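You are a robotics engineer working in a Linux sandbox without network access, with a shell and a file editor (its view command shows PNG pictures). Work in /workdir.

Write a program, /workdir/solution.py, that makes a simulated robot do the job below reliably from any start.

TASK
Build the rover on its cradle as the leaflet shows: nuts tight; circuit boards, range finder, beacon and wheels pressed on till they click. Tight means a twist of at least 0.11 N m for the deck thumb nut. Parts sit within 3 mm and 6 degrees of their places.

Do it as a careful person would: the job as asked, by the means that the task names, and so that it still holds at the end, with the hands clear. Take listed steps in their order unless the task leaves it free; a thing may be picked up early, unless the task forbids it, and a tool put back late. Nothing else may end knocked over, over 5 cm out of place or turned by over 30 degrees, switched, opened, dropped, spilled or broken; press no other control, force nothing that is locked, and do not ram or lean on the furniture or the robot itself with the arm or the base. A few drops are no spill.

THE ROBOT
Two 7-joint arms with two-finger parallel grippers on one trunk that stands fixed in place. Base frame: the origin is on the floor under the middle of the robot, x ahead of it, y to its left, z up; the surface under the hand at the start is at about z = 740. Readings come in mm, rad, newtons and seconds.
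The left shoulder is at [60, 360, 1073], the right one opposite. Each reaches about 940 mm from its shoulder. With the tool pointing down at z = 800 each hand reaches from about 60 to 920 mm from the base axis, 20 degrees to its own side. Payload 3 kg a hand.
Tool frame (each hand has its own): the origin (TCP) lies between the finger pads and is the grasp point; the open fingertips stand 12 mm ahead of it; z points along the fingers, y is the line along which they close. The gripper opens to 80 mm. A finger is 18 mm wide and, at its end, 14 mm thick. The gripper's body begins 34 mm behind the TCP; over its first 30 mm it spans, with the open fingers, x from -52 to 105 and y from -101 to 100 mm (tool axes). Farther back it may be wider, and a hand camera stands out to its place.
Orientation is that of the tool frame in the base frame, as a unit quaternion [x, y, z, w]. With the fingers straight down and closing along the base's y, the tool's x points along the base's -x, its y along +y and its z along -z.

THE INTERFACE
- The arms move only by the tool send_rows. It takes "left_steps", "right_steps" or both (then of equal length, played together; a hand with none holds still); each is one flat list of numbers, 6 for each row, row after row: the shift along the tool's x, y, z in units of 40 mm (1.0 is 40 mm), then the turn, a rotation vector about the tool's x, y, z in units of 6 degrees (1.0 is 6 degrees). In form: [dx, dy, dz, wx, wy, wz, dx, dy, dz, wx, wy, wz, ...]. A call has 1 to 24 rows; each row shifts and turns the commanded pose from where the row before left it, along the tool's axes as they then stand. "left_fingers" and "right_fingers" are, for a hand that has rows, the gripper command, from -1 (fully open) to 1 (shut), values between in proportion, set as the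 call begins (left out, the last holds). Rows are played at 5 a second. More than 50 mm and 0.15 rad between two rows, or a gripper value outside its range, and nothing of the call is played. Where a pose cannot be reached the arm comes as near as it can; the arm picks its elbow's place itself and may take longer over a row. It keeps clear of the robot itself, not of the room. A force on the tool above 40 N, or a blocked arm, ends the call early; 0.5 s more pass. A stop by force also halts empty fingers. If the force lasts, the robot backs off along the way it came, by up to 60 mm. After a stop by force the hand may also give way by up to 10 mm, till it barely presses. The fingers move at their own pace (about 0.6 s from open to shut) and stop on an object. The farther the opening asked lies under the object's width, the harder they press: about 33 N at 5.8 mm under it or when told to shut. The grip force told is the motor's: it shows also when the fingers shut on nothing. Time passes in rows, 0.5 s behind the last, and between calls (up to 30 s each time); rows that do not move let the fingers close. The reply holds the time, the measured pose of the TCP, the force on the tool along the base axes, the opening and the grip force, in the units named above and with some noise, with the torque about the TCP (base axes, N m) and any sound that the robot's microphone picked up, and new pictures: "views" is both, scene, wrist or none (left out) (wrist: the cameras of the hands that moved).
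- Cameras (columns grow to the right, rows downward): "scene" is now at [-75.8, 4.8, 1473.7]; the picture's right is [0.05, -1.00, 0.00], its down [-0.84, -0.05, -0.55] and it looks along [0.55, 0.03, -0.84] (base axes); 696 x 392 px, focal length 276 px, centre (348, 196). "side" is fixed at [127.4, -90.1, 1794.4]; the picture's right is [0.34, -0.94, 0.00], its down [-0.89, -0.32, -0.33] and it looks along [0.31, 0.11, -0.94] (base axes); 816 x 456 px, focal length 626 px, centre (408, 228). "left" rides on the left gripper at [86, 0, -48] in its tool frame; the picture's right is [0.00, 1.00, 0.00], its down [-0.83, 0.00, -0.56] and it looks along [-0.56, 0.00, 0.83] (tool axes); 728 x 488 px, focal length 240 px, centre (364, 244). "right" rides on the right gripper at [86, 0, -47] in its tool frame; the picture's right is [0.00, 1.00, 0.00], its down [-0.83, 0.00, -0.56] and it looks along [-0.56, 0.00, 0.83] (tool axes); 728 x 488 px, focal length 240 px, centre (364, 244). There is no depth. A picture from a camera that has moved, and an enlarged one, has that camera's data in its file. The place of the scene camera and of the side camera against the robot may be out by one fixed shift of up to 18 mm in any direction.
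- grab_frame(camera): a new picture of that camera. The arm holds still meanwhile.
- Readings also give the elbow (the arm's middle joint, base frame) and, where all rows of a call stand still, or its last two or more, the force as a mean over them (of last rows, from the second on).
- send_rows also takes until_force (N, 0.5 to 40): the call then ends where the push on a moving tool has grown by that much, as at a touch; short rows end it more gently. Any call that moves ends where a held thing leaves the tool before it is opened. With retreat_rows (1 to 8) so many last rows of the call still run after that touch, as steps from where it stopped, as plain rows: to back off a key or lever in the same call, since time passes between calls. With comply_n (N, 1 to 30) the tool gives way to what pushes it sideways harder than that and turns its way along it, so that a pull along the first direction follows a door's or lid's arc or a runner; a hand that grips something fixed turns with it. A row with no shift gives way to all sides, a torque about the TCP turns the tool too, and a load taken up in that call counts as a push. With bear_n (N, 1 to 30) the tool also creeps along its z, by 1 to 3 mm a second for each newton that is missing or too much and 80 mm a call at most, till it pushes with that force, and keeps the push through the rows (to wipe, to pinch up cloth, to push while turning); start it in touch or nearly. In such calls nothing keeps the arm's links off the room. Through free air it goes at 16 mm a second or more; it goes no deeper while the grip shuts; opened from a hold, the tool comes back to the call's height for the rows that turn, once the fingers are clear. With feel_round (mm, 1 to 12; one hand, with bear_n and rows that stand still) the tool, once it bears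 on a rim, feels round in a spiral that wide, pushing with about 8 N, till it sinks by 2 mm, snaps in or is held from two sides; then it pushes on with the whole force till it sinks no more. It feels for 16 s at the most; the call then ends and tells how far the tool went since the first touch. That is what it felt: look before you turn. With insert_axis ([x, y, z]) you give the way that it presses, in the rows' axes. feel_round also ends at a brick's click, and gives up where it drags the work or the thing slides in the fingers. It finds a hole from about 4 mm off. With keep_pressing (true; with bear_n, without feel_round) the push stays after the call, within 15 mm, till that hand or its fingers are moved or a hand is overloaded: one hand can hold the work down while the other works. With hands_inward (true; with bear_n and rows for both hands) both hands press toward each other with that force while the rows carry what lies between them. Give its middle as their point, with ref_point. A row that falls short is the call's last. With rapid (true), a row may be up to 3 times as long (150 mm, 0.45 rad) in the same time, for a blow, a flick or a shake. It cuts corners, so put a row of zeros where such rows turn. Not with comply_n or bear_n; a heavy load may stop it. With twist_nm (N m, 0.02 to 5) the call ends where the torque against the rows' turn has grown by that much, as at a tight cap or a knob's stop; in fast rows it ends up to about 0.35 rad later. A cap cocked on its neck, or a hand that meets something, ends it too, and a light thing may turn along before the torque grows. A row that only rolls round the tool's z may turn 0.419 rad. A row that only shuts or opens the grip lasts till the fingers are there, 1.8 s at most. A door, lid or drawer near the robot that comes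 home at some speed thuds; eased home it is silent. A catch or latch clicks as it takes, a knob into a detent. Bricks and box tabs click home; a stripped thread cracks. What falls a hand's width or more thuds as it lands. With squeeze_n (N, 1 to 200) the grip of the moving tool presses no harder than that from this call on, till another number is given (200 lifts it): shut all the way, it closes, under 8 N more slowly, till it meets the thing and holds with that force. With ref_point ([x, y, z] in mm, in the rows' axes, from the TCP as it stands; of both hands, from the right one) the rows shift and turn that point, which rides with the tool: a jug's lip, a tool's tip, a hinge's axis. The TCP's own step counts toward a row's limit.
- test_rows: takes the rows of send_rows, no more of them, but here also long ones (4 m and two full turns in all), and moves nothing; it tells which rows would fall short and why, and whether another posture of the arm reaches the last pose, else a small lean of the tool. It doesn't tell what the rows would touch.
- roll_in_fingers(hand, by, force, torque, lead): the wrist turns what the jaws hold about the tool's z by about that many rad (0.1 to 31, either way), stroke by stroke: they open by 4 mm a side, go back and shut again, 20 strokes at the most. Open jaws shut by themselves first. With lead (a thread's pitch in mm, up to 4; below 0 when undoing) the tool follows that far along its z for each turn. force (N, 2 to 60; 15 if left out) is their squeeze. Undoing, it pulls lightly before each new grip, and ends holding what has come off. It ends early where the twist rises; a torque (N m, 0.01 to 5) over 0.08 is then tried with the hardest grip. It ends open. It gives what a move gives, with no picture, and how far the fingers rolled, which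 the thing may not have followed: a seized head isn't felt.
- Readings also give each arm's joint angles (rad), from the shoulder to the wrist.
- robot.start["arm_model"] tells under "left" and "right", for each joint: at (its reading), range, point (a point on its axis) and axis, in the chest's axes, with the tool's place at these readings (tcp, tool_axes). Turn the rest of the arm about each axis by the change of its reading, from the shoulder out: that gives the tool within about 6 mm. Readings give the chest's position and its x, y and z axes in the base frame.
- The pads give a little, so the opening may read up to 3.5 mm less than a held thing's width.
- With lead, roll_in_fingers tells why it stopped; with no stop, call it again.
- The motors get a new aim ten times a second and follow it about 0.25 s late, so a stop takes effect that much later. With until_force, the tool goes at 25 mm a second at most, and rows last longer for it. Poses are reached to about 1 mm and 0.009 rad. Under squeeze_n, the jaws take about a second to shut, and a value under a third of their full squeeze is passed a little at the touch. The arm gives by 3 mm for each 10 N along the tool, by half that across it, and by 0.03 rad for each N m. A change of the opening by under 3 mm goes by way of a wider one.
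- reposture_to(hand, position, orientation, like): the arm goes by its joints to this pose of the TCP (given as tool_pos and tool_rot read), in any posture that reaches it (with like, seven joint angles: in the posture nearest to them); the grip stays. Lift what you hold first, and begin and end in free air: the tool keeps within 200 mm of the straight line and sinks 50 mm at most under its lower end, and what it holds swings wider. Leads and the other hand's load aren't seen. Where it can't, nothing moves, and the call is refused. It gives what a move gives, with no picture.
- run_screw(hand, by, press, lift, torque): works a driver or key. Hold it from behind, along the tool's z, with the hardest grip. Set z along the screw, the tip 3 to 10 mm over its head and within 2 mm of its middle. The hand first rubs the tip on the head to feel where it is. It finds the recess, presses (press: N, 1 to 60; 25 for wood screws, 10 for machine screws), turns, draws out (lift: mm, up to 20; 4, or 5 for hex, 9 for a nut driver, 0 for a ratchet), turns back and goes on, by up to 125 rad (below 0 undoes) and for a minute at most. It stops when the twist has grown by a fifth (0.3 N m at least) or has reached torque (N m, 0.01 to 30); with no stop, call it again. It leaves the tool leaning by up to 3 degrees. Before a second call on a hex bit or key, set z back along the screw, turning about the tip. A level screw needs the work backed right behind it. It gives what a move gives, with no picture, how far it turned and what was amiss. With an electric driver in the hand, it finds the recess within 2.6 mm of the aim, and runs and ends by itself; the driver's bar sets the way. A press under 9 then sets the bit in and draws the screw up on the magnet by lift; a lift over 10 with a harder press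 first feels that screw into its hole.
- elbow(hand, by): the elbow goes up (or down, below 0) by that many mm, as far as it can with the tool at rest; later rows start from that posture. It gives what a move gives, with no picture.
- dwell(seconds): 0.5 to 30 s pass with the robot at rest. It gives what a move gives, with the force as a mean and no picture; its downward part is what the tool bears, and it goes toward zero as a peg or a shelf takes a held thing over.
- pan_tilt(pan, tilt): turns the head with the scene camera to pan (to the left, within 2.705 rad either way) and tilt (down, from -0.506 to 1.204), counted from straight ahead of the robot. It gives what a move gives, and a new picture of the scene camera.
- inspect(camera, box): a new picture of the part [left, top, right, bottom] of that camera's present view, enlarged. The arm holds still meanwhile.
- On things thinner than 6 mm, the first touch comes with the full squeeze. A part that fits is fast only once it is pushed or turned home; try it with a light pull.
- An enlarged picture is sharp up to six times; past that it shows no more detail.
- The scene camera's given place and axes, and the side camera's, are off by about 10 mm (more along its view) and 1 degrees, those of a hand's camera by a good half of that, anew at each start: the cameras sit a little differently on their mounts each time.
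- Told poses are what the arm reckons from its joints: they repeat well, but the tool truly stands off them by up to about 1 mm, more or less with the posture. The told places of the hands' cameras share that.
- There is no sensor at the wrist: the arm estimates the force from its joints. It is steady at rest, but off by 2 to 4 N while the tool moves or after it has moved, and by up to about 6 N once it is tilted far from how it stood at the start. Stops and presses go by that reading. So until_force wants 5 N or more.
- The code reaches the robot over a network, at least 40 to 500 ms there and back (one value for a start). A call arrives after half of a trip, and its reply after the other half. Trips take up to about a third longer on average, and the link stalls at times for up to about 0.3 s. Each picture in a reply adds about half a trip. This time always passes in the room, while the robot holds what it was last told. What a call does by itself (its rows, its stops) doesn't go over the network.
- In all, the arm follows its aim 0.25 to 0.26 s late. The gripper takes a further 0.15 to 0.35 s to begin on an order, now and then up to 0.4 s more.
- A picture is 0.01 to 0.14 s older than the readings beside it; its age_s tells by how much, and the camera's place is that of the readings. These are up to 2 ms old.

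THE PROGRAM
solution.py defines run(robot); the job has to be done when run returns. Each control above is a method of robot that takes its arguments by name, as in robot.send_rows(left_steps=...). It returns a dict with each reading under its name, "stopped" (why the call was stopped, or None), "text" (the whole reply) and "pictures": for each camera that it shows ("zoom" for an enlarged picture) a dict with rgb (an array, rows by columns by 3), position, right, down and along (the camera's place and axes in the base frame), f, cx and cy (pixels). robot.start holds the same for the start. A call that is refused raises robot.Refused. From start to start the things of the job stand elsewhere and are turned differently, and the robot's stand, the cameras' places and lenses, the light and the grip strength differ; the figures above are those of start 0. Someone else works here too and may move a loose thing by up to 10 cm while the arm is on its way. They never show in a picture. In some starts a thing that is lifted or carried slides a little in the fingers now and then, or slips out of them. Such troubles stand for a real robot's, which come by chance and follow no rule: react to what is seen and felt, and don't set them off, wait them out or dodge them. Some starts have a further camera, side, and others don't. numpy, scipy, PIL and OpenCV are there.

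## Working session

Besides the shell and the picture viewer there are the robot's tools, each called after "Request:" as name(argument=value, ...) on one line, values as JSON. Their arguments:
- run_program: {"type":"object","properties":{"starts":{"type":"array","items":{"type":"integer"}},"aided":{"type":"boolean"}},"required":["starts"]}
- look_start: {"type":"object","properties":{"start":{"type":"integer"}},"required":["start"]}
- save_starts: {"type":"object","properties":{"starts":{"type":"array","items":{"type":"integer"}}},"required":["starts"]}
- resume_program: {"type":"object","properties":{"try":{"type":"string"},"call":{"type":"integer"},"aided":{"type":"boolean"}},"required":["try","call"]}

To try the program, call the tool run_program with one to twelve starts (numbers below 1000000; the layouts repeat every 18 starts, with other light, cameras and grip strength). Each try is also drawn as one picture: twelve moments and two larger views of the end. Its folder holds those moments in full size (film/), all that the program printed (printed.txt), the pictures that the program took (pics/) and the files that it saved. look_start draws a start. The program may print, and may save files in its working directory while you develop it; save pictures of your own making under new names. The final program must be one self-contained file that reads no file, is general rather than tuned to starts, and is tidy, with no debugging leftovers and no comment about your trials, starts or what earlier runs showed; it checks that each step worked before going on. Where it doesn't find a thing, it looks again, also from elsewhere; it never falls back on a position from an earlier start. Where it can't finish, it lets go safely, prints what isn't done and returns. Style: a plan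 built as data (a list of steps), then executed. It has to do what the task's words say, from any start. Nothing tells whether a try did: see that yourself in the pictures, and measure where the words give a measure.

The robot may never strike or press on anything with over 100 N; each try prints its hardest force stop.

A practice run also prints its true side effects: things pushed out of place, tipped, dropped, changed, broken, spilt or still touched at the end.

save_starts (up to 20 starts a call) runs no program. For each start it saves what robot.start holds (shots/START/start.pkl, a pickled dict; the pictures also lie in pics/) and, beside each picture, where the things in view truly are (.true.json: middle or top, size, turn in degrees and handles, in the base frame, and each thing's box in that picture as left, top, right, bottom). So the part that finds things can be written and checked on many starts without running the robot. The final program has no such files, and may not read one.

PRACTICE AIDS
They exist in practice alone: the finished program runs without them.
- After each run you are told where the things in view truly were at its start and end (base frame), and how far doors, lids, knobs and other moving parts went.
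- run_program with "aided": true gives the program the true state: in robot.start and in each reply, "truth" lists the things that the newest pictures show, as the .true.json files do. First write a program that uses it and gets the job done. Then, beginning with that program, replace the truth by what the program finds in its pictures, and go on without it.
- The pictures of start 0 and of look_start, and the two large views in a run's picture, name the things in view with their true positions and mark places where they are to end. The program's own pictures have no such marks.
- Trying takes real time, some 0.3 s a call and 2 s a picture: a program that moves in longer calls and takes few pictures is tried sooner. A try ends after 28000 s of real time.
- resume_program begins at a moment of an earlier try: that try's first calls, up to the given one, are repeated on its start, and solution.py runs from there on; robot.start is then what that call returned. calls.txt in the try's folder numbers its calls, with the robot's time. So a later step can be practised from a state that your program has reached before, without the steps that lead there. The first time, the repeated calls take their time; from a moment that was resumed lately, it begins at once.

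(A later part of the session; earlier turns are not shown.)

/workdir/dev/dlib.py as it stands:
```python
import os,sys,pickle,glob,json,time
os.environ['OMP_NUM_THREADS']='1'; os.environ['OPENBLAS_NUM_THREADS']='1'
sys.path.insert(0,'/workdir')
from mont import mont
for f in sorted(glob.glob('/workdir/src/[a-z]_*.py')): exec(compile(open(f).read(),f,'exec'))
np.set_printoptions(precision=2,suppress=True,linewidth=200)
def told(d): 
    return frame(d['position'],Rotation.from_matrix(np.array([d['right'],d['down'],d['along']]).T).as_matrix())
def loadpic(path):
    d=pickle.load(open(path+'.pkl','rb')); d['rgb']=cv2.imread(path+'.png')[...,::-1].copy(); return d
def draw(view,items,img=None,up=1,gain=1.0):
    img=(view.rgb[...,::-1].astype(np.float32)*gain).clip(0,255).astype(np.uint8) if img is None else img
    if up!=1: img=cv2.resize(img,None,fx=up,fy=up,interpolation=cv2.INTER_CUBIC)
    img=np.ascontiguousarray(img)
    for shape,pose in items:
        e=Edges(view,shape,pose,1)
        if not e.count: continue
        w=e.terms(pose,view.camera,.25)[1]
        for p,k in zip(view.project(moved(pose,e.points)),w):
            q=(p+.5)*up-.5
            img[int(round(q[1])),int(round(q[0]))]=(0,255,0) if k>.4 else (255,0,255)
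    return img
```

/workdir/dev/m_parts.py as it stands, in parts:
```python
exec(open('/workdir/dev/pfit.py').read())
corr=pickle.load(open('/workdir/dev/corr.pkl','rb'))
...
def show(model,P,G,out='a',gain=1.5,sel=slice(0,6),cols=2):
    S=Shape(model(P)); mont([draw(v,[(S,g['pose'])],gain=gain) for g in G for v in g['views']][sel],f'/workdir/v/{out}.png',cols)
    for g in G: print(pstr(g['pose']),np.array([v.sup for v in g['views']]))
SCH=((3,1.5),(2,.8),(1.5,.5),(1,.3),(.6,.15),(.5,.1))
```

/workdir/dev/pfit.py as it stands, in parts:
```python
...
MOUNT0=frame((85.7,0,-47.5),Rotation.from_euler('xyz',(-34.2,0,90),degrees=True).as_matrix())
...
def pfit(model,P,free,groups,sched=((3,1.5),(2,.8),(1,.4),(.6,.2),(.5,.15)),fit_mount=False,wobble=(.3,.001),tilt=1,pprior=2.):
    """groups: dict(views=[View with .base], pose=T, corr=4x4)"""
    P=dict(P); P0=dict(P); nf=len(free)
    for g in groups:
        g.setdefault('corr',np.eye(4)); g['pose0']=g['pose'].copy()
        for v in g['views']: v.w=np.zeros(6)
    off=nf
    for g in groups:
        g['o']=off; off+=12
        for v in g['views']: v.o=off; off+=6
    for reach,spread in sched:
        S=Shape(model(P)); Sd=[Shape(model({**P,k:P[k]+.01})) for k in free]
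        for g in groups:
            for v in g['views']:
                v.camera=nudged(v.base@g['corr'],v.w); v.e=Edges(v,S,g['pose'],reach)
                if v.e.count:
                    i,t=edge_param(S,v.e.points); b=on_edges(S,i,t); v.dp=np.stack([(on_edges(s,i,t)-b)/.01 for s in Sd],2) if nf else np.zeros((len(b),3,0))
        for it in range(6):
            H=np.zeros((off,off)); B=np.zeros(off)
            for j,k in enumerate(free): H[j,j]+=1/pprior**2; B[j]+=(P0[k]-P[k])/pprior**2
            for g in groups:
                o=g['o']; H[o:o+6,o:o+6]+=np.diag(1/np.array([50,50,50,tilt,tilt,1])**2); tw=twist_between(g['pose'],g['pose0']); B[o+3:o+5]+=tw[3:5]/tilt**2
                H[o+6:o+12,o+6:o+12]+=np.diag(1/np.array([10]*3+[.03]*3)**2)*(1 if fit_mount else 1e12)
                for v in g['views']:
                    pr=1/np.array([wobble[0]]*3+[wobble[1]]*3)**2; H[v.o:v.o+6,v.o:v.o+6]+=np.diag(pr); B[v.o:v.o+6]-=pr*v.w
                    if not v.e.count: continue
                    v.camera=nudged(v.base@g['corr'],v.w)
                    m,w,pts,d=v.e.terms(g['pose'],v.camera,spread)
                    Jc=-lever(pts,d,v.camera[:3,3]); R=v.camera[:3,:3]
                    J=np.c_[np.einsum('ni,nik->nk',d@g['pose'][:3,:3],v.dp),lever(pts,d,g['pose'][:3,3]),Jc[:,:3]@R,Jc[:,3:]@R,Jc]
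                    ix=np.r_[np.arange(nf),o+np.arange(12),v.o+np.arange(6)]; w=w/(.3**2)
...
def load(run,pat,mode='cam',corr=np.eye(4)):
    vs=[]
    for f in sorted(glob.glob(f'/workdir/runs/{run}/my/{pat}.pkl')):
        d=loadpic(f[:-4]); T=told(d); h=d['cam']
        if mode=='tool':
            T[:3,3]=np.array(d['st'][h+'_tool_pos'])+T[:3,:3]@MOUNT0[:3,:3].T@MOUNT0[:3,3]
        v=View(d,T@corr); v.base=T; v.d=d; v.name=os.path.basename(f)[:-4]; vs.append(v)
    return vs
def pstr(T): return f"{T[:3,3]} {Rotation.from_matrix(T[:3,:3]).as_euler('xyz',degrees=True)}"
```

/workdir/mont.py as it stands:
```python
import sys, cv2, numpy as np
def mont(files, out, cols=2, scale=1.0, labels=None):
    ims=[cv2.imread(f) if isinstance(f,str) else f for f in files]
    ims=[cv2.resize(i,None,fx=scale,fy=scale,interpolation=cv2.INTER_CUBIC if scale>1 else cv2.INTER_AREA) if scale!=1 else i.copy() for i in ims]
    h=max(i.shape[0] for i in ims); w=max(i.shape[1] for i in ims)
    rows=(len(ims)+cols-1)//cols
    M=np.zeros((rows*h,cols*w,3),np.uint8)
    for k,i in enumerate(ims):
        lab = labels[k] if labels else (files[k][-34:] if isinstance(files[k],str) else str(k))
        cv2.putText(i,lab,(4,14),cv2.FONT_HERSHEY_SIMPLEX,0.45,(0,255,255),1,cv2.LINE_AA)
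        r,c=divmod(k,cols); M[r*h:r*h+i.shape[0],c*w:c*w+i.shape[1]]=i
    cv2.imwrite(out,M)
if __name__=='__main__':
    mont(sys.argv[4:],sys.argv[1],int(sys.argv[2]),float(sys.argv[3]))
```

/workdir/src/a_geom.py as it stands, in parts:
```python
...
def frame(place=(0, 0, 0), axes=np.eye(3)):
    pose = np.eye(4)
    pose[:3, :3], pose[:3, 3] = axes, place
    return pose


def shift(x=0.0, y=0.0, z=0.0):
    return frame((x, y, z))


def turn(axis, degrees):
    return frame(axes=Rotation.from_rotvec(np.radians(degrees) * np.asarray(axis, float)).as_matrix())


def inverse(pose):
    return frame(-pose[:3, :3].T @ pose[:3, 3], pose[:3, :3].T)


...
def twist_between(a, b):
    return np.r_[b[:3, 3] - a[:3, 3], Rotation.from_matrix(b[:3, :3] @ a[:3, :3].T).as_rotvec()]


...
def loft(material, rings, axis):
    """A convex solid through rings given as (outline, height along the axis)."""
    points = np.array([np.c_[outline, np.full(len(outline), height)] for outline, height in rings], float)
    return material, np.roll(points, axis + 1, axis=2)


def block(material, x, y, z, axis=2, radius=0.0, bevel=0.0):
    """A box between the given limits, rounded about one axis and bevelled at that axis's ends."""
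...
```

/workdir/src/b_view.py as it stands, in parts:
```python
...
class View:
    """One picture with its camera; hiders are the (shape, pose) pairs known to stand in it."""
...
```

View /workdir/v/a.png

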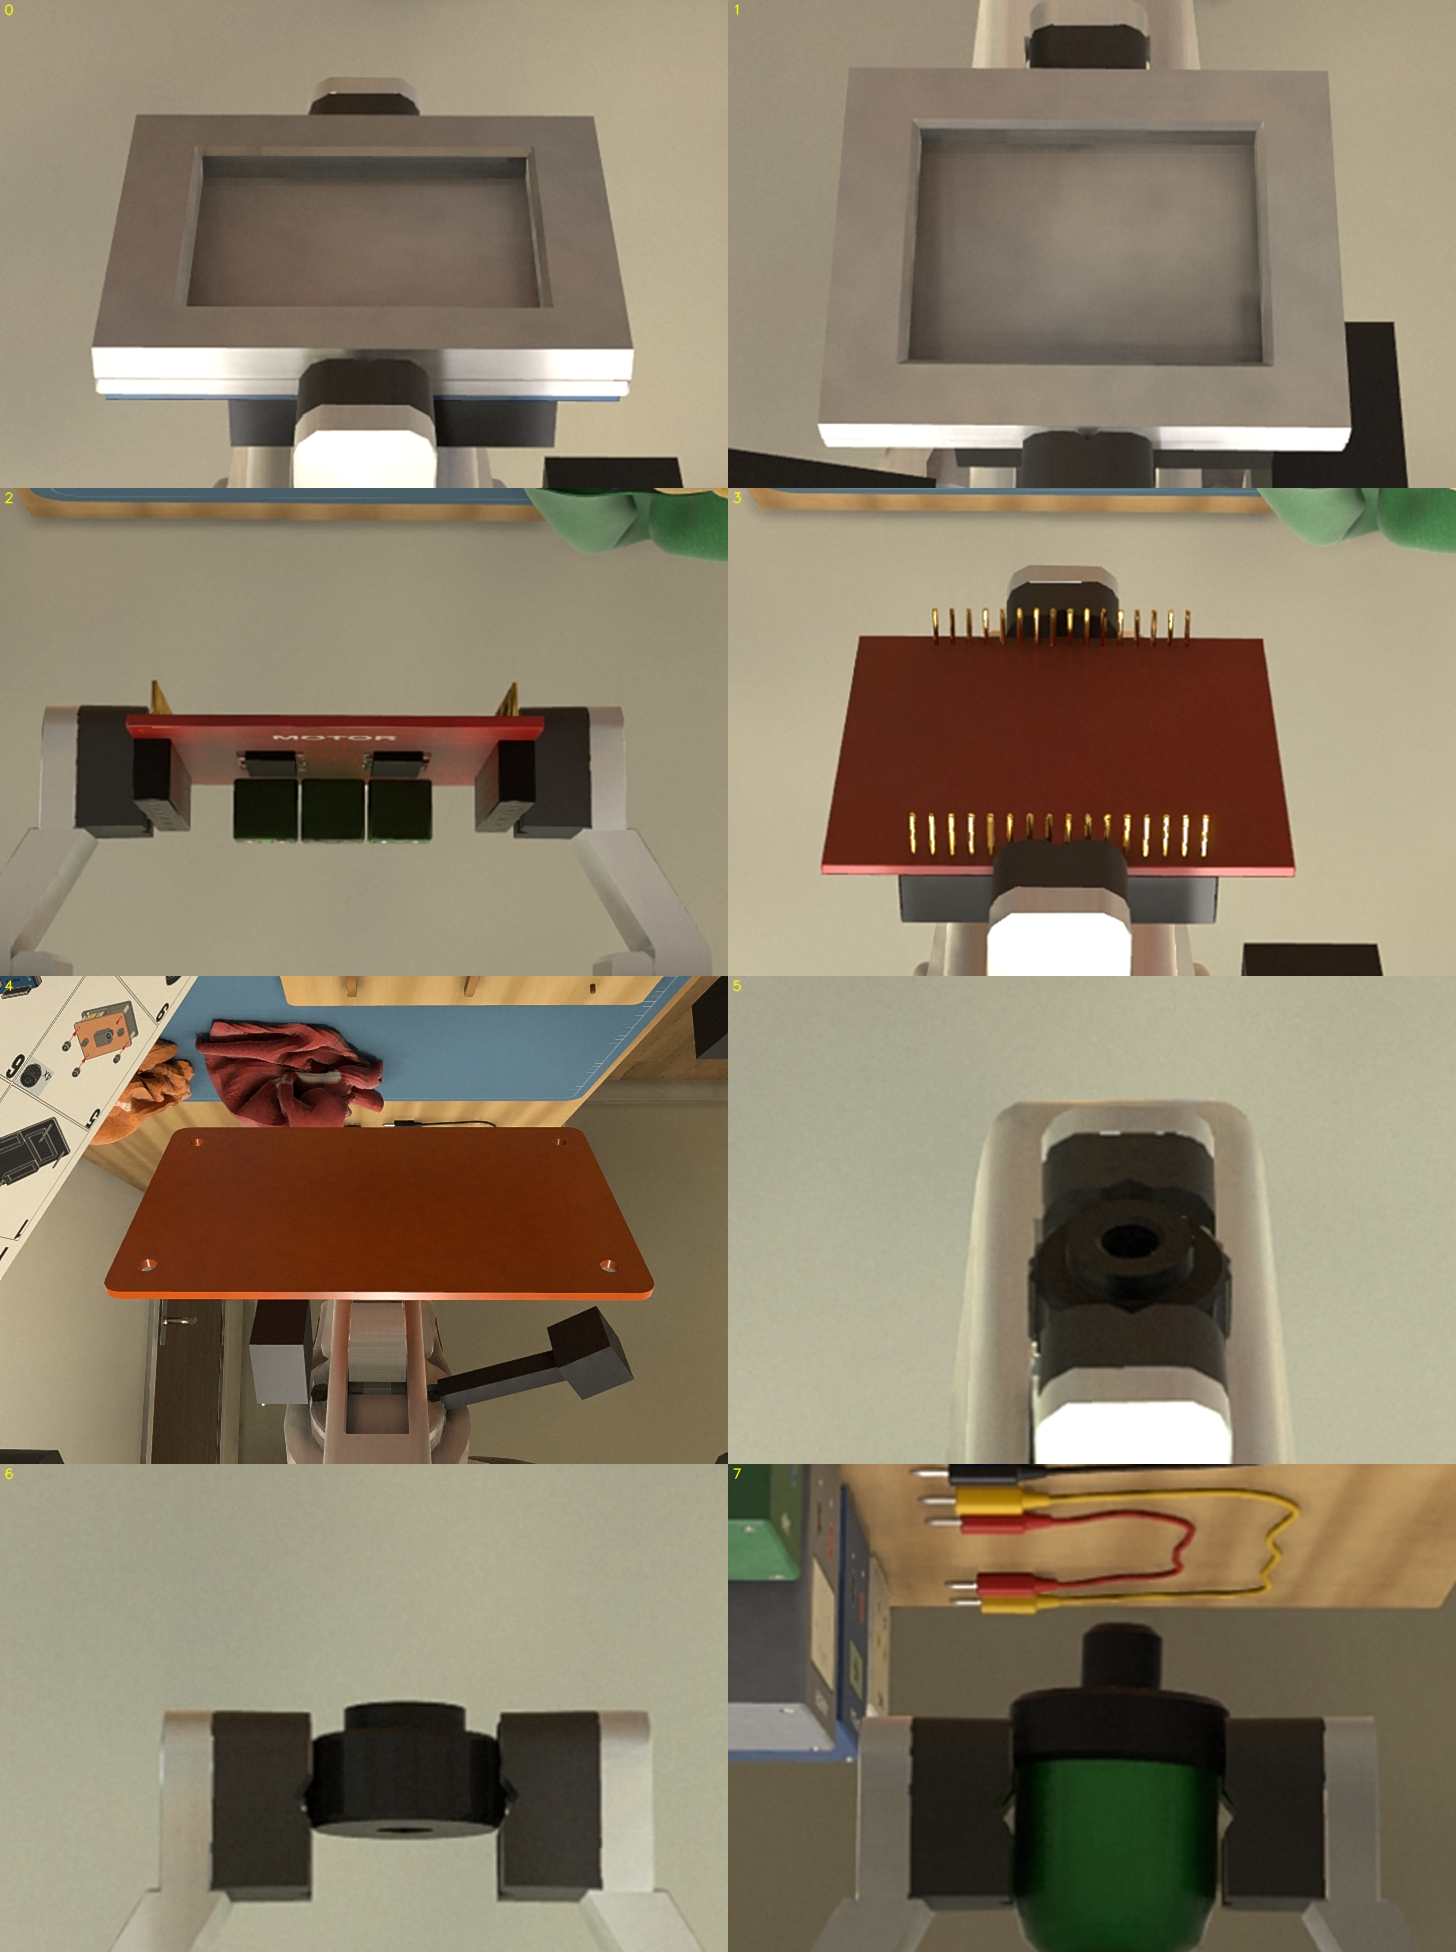

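```bash
cd /workdir; cat >> dev/m_parts.py <<'E'
def pocket(x,y,h,t,c):
    (x0,x1),(y0,y1)=sorted(x),sorted(y); out=[]
    def ring(i): return np.array([(x0+i,y0+i),(x1-i,y0+i),(x1-i,y1-i),(x0+i,y1-i)])
    for k in range(4):
        n=(k+1)%4
        out.append(loft('black',[([ring(0)[k],ring(0)[n],ring(i)[n],ring(i)[k]],z) for i,z in((t,0),(t,h-c[1]),(t-c[0],h))],2))
    return out
def chassis(P):
    s=[block('black',(-88,88),(-53,53),(-3.6,0),radius=6.5,bevel=.4)]
    s+=pocket((-59.5,-14.5),(-38.5,38.5),6,3,(1.1,2.5))
    for k in(-1,1):
        s+=pocket((-5.5,66.5),(k*27,k*53),7,3,(1.1,2.5))
        for j in(-1,1): s.append(rod('metal',(j*76,k*40),[(0,2.4),(28.7,2.4),(31,1.5)],sides=12))
    return s
def shield(P):
    s=[block('red',(-P['L'],P['L']),(-P['W'],P['W']),(6,P['t']))]
    s+=[block('black',(P['h0'],P['h1']),(k*P['hy0'],k*P['hy1']),(P['t'],P['hh'])) for k in(-1,1)]
    s+=[block('green',(P['g0'],P['g1']),(-P['gy'],P['gy']),(P['t'],P['gh']))]
    s+=[block('black',(P['c0'],P['c1']),(k*P['cy0'],k*P['cy1']),(P['t'],P['ch'])) for k in(-1,1)]
    return s
PS=dict(L=31,W=27,t=7.6,h0=-21,h1=21,hy0=22.4,hy1=26.6,hh=16,g0=-31,g1=-24,gy=15.5,gh=17.6,c0=-11,c1=9,cy0=5,cy1=12,ch=10)
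def finder(P):
    return [block('blue',(-P['p'],P['p']),(-P['p'],P['p']),(0,P['ph'])),block('blue',(P['f0'],P['f1']),(-P['fy'],P['fy']),(P['ph'],P['fh'])),
      block('blue',(P['b0'],P['b1']),(-P['W'],P['W']),(P['bz'],P['H']),axis=0,radius=.6),block('black',(P['c0'],P['c1']),(-P['cy'],P['cy']),(P['cz0'],P['cz1']))]+[
      rod('metal',(k*P['ey'],P['ez']),[(P['e0'],P['er']),(P['c0'],P['er'])],axis=0) for k in(-1,1)]
PF=dict(p=3.7,ph=7,f0=-8,f1=8,fy=11,fh=11,b0=4,b1=7,W=24,bz=11,H=41,c0=1,c1=2.4,cy=22.5,cz0=19,cz1=39,ey=13,ez=28,e0=-12,er=8)
def beacon(P):
    a=np.radians(np.arange(0,81,16))
    return [rod('black',(0,0),[(0,P['p']),(P['ph'],P['p'])],sides=12),rod('black',(0,0),[(P['ph'],P['r']),(P['bh'],P['r'])]),
      rod('green',(0,0),[(P['bh'],P['d'])]+[(P['H']-P['dz']+P['dz']*np.sin(t),P['d']*np.cos(t)) for t in a])]
PBe=dict(p=4,ph=7,r=11,bh=13,d=10,H=35,dz=9)
def nut(P): return [rod('black',(0,0),[(0,P['c']),(P['ch'],P['c'])]),rod('black',(0,0),[(P['ch'],P['r']),(P['H'],P['r'])])]
PN=dict(c=6,ch=3,r=9.3,H=12)
def wheel(P):
    s=ring('black',(0,0),P['ri'],P['R'],-P['w'],P['w'],24,axis=1)
    s+=ring('yellow',(0,0),P['rj'],P['ri'],P['y0'],P['y1'],24,axis=1)
    s+=[rod('yellow',(0,0),[(P['d0'],P['rj']),(P['d1'],P['rj'])],axis=1)]
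    s+=ring('yellow',(0,0),P['hi'],P['ho'],P['h0'],P['d0'],12,axis=1)
    s+=[rod('yellow',(0,0),[(P['d1'],P['cr']),(P['c1'],P['cr'])],axis=1,sides=12)]
    return s
PW=dict(ri=23,R=30,w=10,rj=21.5,y0=-10,y1=10,d0=-7,d1=7,hi=3,ho=6,h0=-10,cr=5,c1=10)
E
cat > dev/t.py <<'E'
exec(open('/workdir/dev/m_parts.py').read())
for r,c in ((23,(580,-150)),(41,(580,-150)),(29,(480,0)),(47,(480,0)),(34,(580,-50)),(52,(580,-50))):
    G=[dict(views=load(f'007_start{r}','chassis*'),pose=shift(*c,776))]
    pfit(chassis,{},[],G,sched=((14,7),(10,5),(6,3),(4,2),(3,1.2),(2,.6),(1,.3),(.6,.15)),fit_mount=True,wobble=(.3,.001),tilt=.001)
    g=G[0]; corr[r]=g['corr']; print(r,pstr(g['pose']),pstr(g['corr']),np.array([v.sup for v in g['views']]))
pickle.dump(corr,open('/workdir/dev/corr.pkl','wb'))
G=[dict(views=load('007_start41','shield_*'),pose=shift(575,-381,748)@turn(Z,94),corr=corr[41])]
pfit(shield,PS,[],G,sched=((4,2),(2,1)),tilt=.001)
P=pfit(shield,PS,[k for k in PS],G,sched=SCH,tilt=.001,pprior=.3); show(shield,P,G,'a')
G=[dict(views=load('007_start23','finder_*'),pose=shift(450,243,740)@turn(Z,104),corr=corr[23])]
pfit(finder,PF,[],G,sched=((4,2),(2,1)),tilt=.001)
P=pfit(finder,PF,[k for k in PF if k not in('H','b1')],G,sched=SCH,tilt=.001,pprior=.3); show(finder,P,G,'b',gain=1)
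G=[dict(views=load('006_start0','beacon*'),pose=shift(395,97,748),corr=corr[0])]
P=pfit(beacon,PBe,[k for k in PBe if k not in('p','ph')],G,sched=SCH,tilt=.001,pprior=.3); show(beacon,P,G,'c',gain=1)
G=[dict(views=load('006_start18','nut_*'),pose=shift(351,-89,748),corr=corr[18])]
P=pfit(nut,PN,['r','ch'],G,sched=SCH,tilt=.001,pprior=.3); show(nut,P,G,'c',gain=1)
G=[dict(views=load('006_start0','wheel*'),pose=shift(541,150,778),corr=corr[0]),dict(views=load('007_start29','wheel*'),pose=shift(541,-150,778)@turn(Z,180),corr=corr[29])]
pfit(wheel,PW,[],G,sched=((6,3),(4,2),(2,1)),tilt=1)
P=pfit(wheel,PW,[k for k in PW],G,sched=SCH,tilt=1,pprior=.3); show(wheel,P,G,'c',gain=1.8)
E
time python3 dev/t.py
```

```text
23 [ 583.41 -148.24 1116.41] [  0.04   0.12 -15.04] [  32.56  191.56 -271.96] [-1.76 -8.56 13.04] [0.65 0.52 0.63]
41 [ 580.36 -149.37  775.62] [ 0.06 -0.02 -0.04] [-1.71 -4.77  8.57] [-0.44  0.37 -0.52] [0.67 0.66 0.69 0.7  0.7  0.71]
29 [480.88   0.86 776.7 ] [0.07 0.02 0.1 ] [1.71 1.96 7.47] [ 0.17 -0.12 -0.1 ] [0.64 0.58 0.65 0.69 0.7  0.7 ]
47 [479.82   0.81 776.4 ] [ 0.03 -0.09  0.27] [ -1.22  -2.69 -14.57] [0.13 0.33 0.29] [0.67 0.63 0.65 0.67 0.65 0.66]
34 [580.08 -50.47 775.92] [ 0.03 -0.05  0.25] [ 0.44 -3.42  2.71] [-0.45  0.43  0.12] [0.68 0.65 0.68 0.68 0.63 0.68]
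52 [579.65 -49.31 774.51] [ 0.05  0.06 -0.13] [-4.92  0.85 -5.67] [-0.17 -0.67  0.72] [0.61 0.62 0.63 0.66 0.67 0.69]
L=31.03 W=27.01 t=7.64 h0=-20.94 h1=20.92 hy0=22.14 hy1=26.96 hh=16.01 g0=-29.73 g1=-22.31 gy=15.40 gh=16.74 c0=-9.51 c1=9.46 cy0=5.53 cy1=12.46 ch=9.00
[ 575.93 -380.37  747.94] [-0.18 -0.02 93.84] [0.7  0.76 0.74 0.73 0.75 0.73]
p=3.70(±0.3) ph=7.00(±0.3) f0=-8.00(±0.3) f1=8.00(±0.3) fy=11.00(±0.3) fh=11.00(±0.3) b0=4.00(±0.3) W=24.00(±0.3) bz=11.00(±0.3) c0=1.00(±0.3) c1=2.40(±0.3) cy=22.50(±0.3) cz0=19.00(±0.3) cz1=39.00(±0.3) ey=13.00(±0.3) ez=28.00(±0.3) e0=-12.00(±0.3) er=8.00(±0.3)Traceback (most recent call last):
  File "/workdir/dev/t.py", line 12, in <module>
    P=pfit(finder,PF,[k for k in PF if k not in('H','b1')],G,sched=SCH,tilt=.001,pprior=.3); show(finder,P,G,'b',gain=1)
                                                                                             ~~~~^^^^^^^^^^^^^^^^^^^^^^^
  File "<string>", line 49, in show
AttributeError: 'View' object has no attribute 'sup'

real	0m17.657s
user	0m16.086s
sys	0m1.353s
```

```bash
cd /workdir; python3 - <<'E'
import glob,cv2,numpy as np
from mont import mont
def g(fs,k=1.3): return [(cv2.imread(f)*k).clip(0,255).astype(np.uint8) for f in fs]
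mont(g(['runs/006_start0/my/fing_left-1.png','runs/006_start0/my/fing_left0.6.png','runs/006_start18/my/fing_right0.png','runs/006_start72/my/fing_right1.png','runs/006_start36/my/handtip0.png','runs/006_start36/my/handtip2.png']),'v/a.png',2)
E
```

```text
(no output)
```

View /workdir/v/a.png

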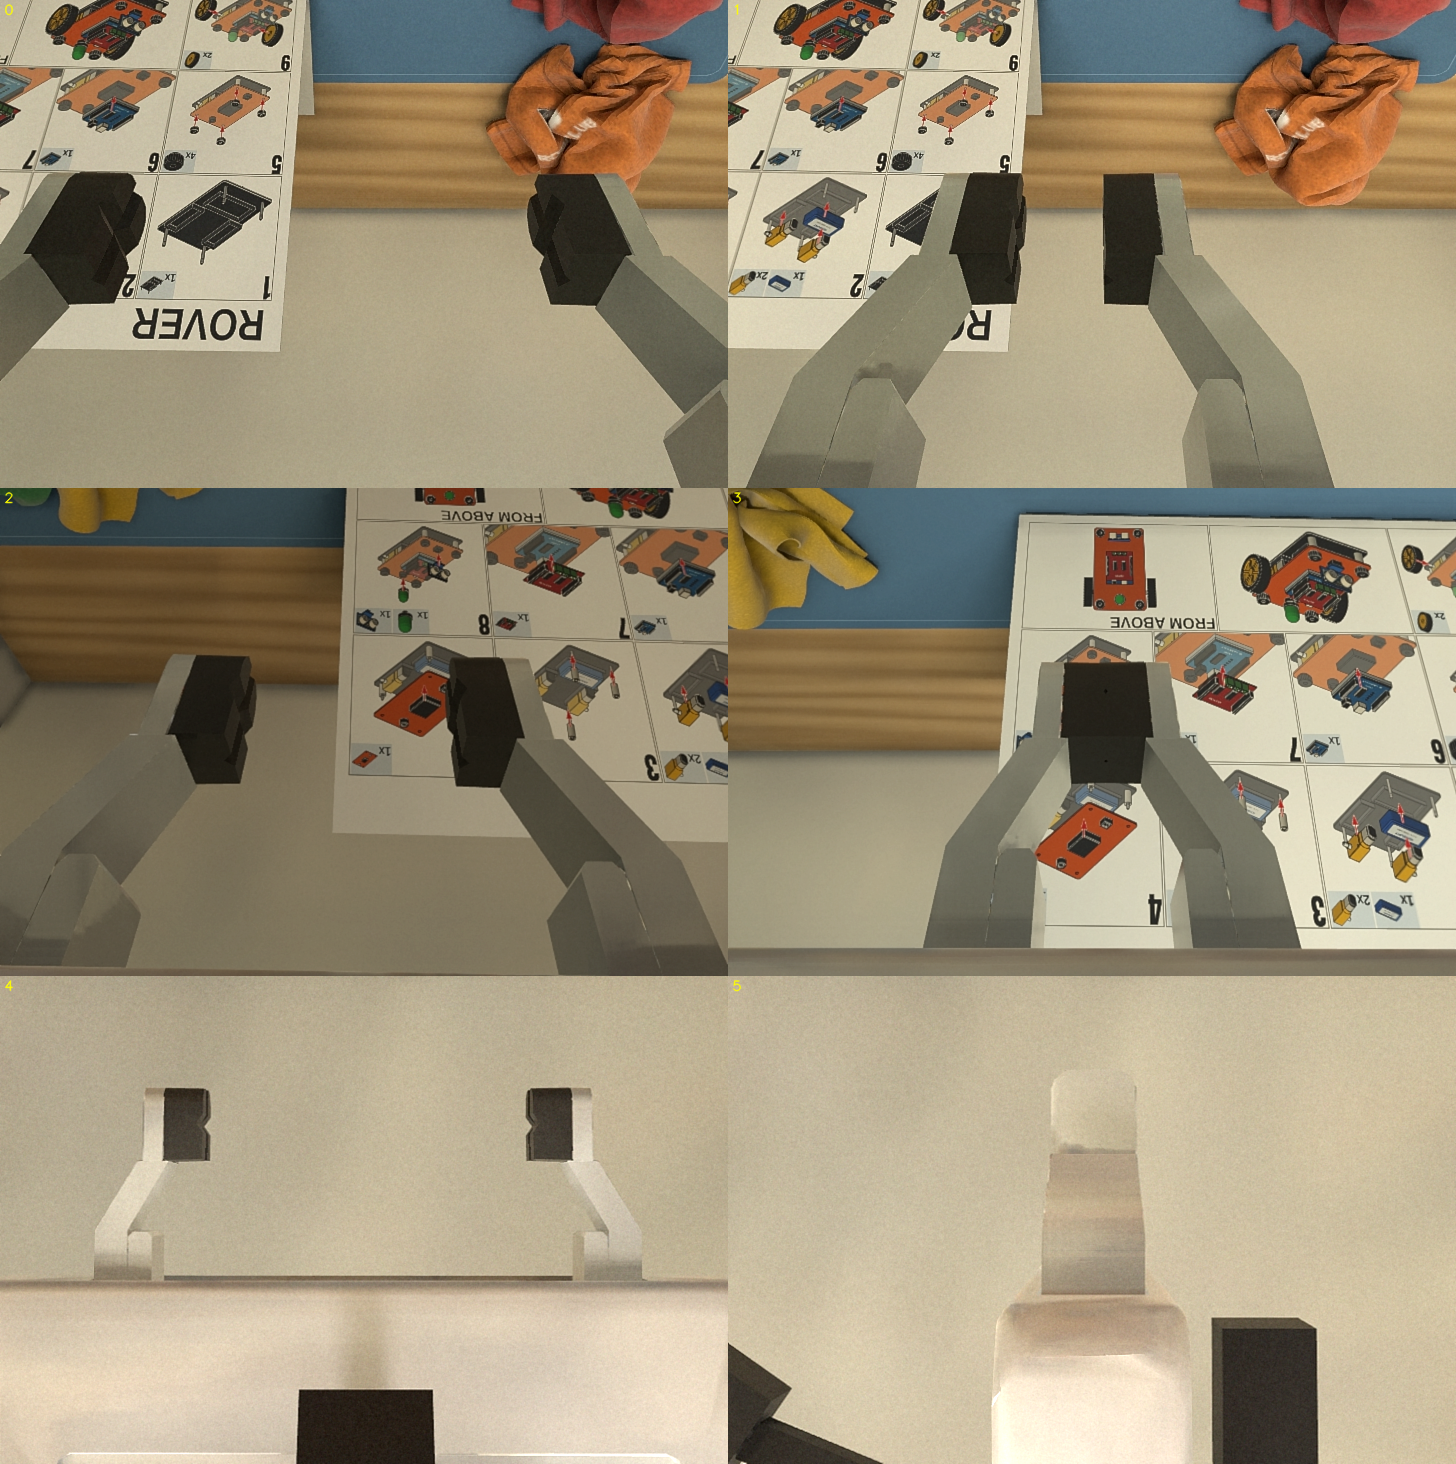

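```bash
cd /workdir; python3 - <<'E'
import re
s=open('dev/pfit.py').read()
s=s.replace("np.diag(1/np.array([50,50,50,tilt,tilt,1])**2);","np.diag(1/np.array([50,50,50,tilt,tilt,1])**2)*(1e12 if g.get('fixed') else 1);")
s=s.replace("v.w=np.zeros(6)\n","v.w=np.zeros(6); v.sup=0\n")
s=s.replace("B[o+3:o+5]+=tw[3:5]/tilt**2","B[o+3:o+5]+=tw[3:5]/tilt**2*(not g.get('fixed'))")
s=s.replace("*(1 if fit_mount else 1e12)","*(1 if fit_mount else 1e12); B[o+6:o+12]-=twist_between(np.eye(4),g['corr'])/np.array([10]*3+[.03]*3)**2*fit_mount")
open('dev/pfit.py','w').write(s)
E
cat >> dev/m_parts.py <<'E'
def finger(P):
    def o(w,z0,c): return np.array([(z0,-w),(12-c,-w),(12-c*.3,-w+c*.3),(12,-w+c),(12,w-c),(12-c*.3,w-c*.3),(12-c,w),(z0,w)])
    def r(y0,y1,w): return np.array([(-w,y0),(w,y0),(w,y1),(-w,y1)])
    return [loft('black',[(o(P['w'],P['z0'],P['c']),P['f']),(o(P['w'],P['z0'],P['c']),P['t'])],1),loft('metal',[(o(P['w'],P['z0'],P['c']),P['t']),(o(P['w'],P['z0'],P['c']),P['T'])],1),
      loft('metal',[(r(P['b0'],P['b1'],P['bw']),P['bz']),(r(P['a0'],P['a1'],P['w']),P['z0'])],2),loft('metal',[(r(P['d0'],P['b1'],P['bw']),-40),(r(P['d0'],P['b1'],P['bw']),P['bz'])],2)]
PG=dict(w=8.8,z0=-5,c=3,f=0,t=9.6,T=14,a0=7.5,a1=15,b0=18,b1=26,bw=10.3,bz=-22,d0=11)
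def toolpose(d): h=d['cam']; return frame(d['st'][h+'_tool_pos'],Rotation.from_quat(d['st'][h+'_tool_rot']).as_matrix())
def fingviews(run):
    out=[]
    for v in load(run,'fing*','tool'):
        M=inverse(toolpose(v.d))@v.base; w=v.d['st'][v.d['cam']+'_gripper_width']
        if w<3: continue
        for k in (0,180):
            u=View(v.d,M); u.base=inverse(turn(Z,k)@shift(0,w/2,0))@M; u.d=v.d; out.append(u)
    return out
E
cat > dev/t.py <<'E'
exec(open('/workdir/dev/m_parts.py').read())
G=[];ref=[]
for r in (0,18,54,72):
    g=dict(views=load(f'006_start{r}','chassis*','tool'),pose=shift(480.5,.5,775.6),corr=corr[r])
    pfit(chassis,{},[],[g],sched=((3,1.2),(2,.6),(1,.3),(.6,.15)),fit_mount=True,wobble=(.3,.001),tilt=.001)
    print(r,pstr(g['pose']),pstr(g['corr'])); ref.append(g['corr'])
    G.append(dict(views=fingviews(f'006_start{r}'),pose=np.eye(4),fixed=True,corr=g['corr']))
    print([v.d['st'][v.d['cam']+'_gripper_width'] for v in G[-1]['views']], pstr(G[-1]['views'][0].base))
P=pfit(finger,PG,[k for k in PG if k not in 'f'],G,sched=SCH[1:],wobble=(.1,.0001),pprior=.3)
P=pfit(finger,P,[k for k in PG if k not in 'f'],G,sched=SCH[2:],wobble=(.1,.0001),pprior=.3,fit_mount=True)
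for g,c in zip(G,ref): print(pstr(g['corr']), 'at tcp',(MOUNT0@g['corr']@inverse(c)@inverse(MOUNT0))[:3,3])
show(finger,P,G,'a',sel=slice(0,12,2),gain=1.3)
E
time python3 dev/t.py
```

```text
0 [479.75   0.17 775.37] [0.04 0.04 0.34] [ 5.06 -0.92  1.17] [-0.07  0.06 -0.23]
[80.0, 80.0, 16.1, 16.1, 40.0, 40.0] [ 85.68 -40.09 -47.54] [-34.17   0.01  89.95]
18 [480.01   0.74 775.7 ] [ 0.09 -0.    0.02] [ 4.21 -1.03  0.39] [-0.5  -0.79 -0.23]
[80.2, 80.2, 16.0, 16.0, 39.9, 39.9] [ 85.7  -40.13 -47.51] [-34.2    0.09  90.03]
54 [480.4    0.83 775.26] [ 0.12 -0.02  0.02] [-2.41  3.68  6.01] [-0.22  0.18  0.35]
[80.0, 80.0, 16.0, 16.0, 40.0, 40.0] [ 85.71 -39.86 -47.48] [-34.21   0.04  90.12]
72 [480.44   0.73 775.6 ] [ 0.05 -0.12  0.13] [-1.44 -4.99 -5.  ] [-0.63 -0.46  0.3 ]
[80.0, 80.0, 15.9, 15.9, 40.0, 40.0] [ 85.69 -39.98 -47.52] [-34.19  -0.01  90.01]
w=8.72 z0=-4.69 c=2.54 t=9.48 T=14.35 a0=8.11 a1=15.74 b0=17.78 b1=25.33 bw=10.53 bz=-22.36 d0=11.63
w=8.66 z0=-5.22 c=3.41(±0.1) t=9.51 T=14.38 a0=8.13 a1=15.78 b0=17.77 b1=25.29 bw=10.55 bz=-22.94 d0=11.61
[ 6.02 -0.67  0.98] [-0.07 -0.15 -0.  ] at tcp [-0.07  0.48 -0.3 ]
[ 3.89 -0.66  0.02] [-0.36 -0.76 -0.37] at tcp [ 0.01 -0.17 -0.3 ]
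[-2.06  4.22  5.52] [-0.09  0.11  0.25] at tcp [-0.07  0.33 -0.53]
[-1.85 -4.1  -6.12] [-0.41 -0.39  0.24] at tcp [ 0.07 -0.25 -1.09]
[-0. -0. -0.] [-0. -0. -0.] [0.65 0.64 0.64 0.6  0.64 0.59]
[ 0.  0. -0.] [-0.  0.  0.] [0.65 0.62 0.64 0.55 0.63 0.57]
[-0. -0.  0.] [-0.  0.  0.] [0.61 0.63 0.63 0.66 0.65 0.6 ]
[ 0. -0.  0.] [-0.  0.  0.] [0.64 0.61 0.64 0.65 0.63 0.62]
real	0m6.894s
user	0m6.409s
sys	0m0.465s
```

View /workdir/v/a.png

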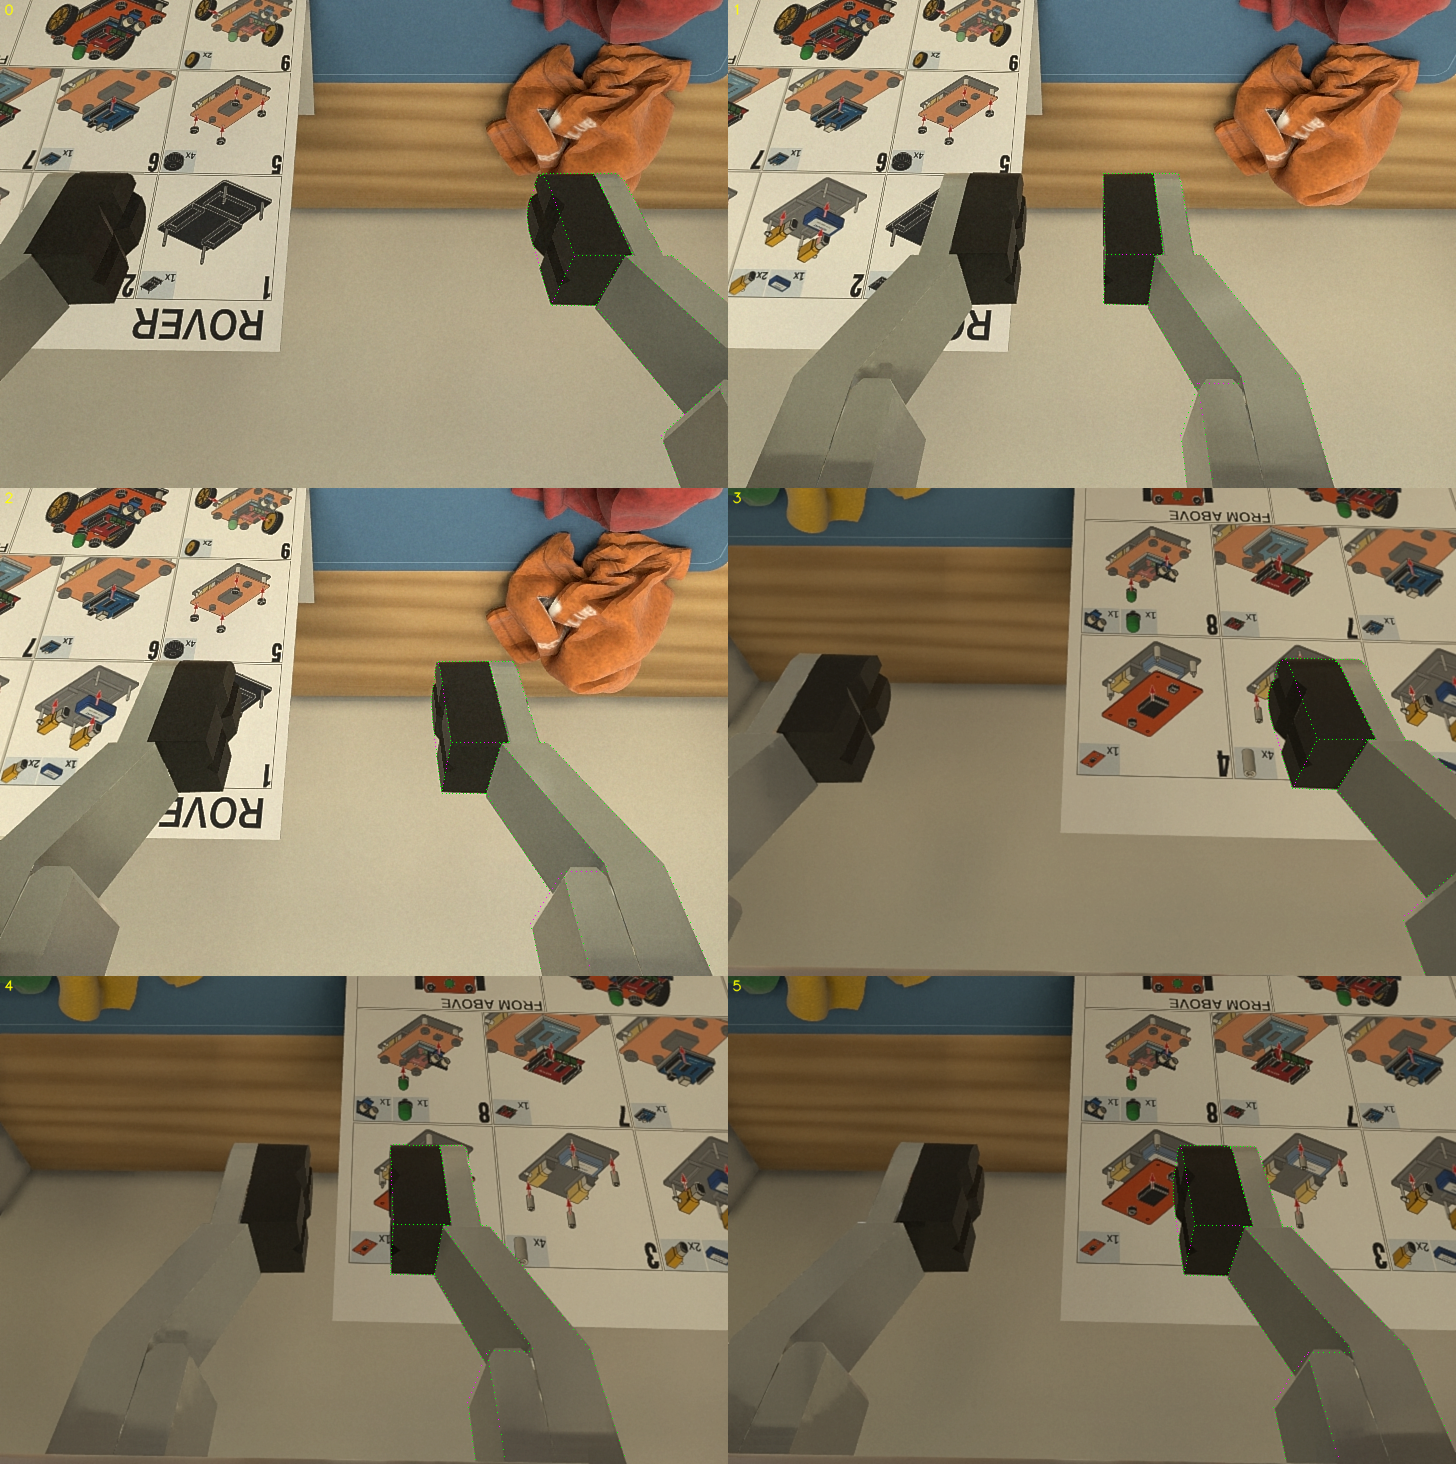

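```bash
cd /workdir; cat > dev/t.py <<'E'
exec(open('/workdir/dev/m_parts.py').read())
G=[dict(views=load(f'007_start23','chassis*'),pose=shift(580,-150,776))]
pfit(chassis,{},[],G,sched=((14,7),(10,5),(6,3),(4,2),(3,1.2),(2,.6),(1,.3),(.6,.15)),fit_mount=True,wobble=(.1,.0003),tilt=.001)
g=G[0]; corr[23]=g['corr']; print(pstr(g['pose']),pstr(g['corr']),np.array([v.sup for v in g['views']]))
pickle.dump(corr,open('/workdir/dev/corr.pkl','wb'))
G=[dict(views=load('007_start23','finder_*'),pose=shift(450,243,740)@turn(Z,104),corr=corr[23])]
pfit(finder,PF,[],G,sched=((4,2),(2,1)),tilt=.001)
P=pfit(finder,PF,[k for k in PF if k not in('H','b1')],G,sched=SCH,tilt=.001,pprior=.3); show(finder,P,G,'b',gain=1)
G=[dict(views=load('006_start0','beacon*'),pose=shift(395,97,748),corr=corr[0])]
P=pfit(beacon,PBe,[k for k in PBe if k not in('p','ph','H')],G,sched=SCH,tilt=.001,pprior=.3); show(beacon,P,G,'c',gain=1)
G=[dict(views=load('006_start18','nut_*'),pose=shift(351,-89,748),corr=corr[18])]
P=pfit(nut,PN,['r','ch'],G,sched=SCH,tilt=.001,pprior=.3); show(nut,P,G,'c',gain=1)
G=[dict(views=load('006_start0','wheel*'),pose=shift(541,150,778),corr=corr[0]),dict(views=load('007_start29','wheel*'),pose=shift(541,-150,778)@turn(Z,180),corr=corr[29])]
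pfit(wheel,PW,[],G,sched=((6,3),(4,2),(2,1)),tilt=1)
P=pfit(wheel,PW,[k for k in PW],G,sched=SCH,tilt=1,pprior=.3); show(wheel,P,G,'c',gain=1.8)
E
time python3 dev/t.py
```

```text
[ 580.81 -149.26  783.36] [ 0.12 -0.02  0.29] [-3.81  1.48  0.98] [-0.54  0.    0.25] [0.65 0.63 0.63]
p=3.92 ph=7.39 f0=-8.23 f1=6.86 fy=11.05 fh=11.26(±0.1) b0=2.82 W=24.22 bz=11.69 c0=1.85 c1=2.77 cy=22.52 cz0=18.51(±0.1) cz1=39.95 ey=13.03 ez=25.18 e0=-12.11 er=7.92
[450.28 245.   743.92] [ -0.04  -0.45 104.03] [0.41 0.36 0.44 0.54 0.65 0.44]
r=10.96 bh=12.67 d=9.73 dz=9.59(±0.2)
[395.71  96.61 748.34] [-0.    0.01  3.82] [0.6  0.51 0.65 0.6 ]
r=9.83 ch=4.30(±0.1)
[351.03 -88.13 746.63] [ 0.02 -0.    4.13] [0.57 0.72 0.66]
ri=23.19 R=29.53 w=8.97 rj=23.19 y0=-8.42 y1=8.92 d0=-7.15(±0.1) d1=8.88 hi=2.92(±0.2) ho=6.07 h0=-9.49 cr=5.35(±0.2) c1=9.54(±0.2)
[541.81 148.41 776.2 ] [-0.37  1.02  0.13] [0.29 0.69 0.7  0.59 0.56]
[ 542.05 -149.1   777.96] [  -0.44    0.01 -179.88] [0.64 0.64 0.6  0.59]
real	0m5.563s
user	0m5.320s
sys	0m0.216s
```

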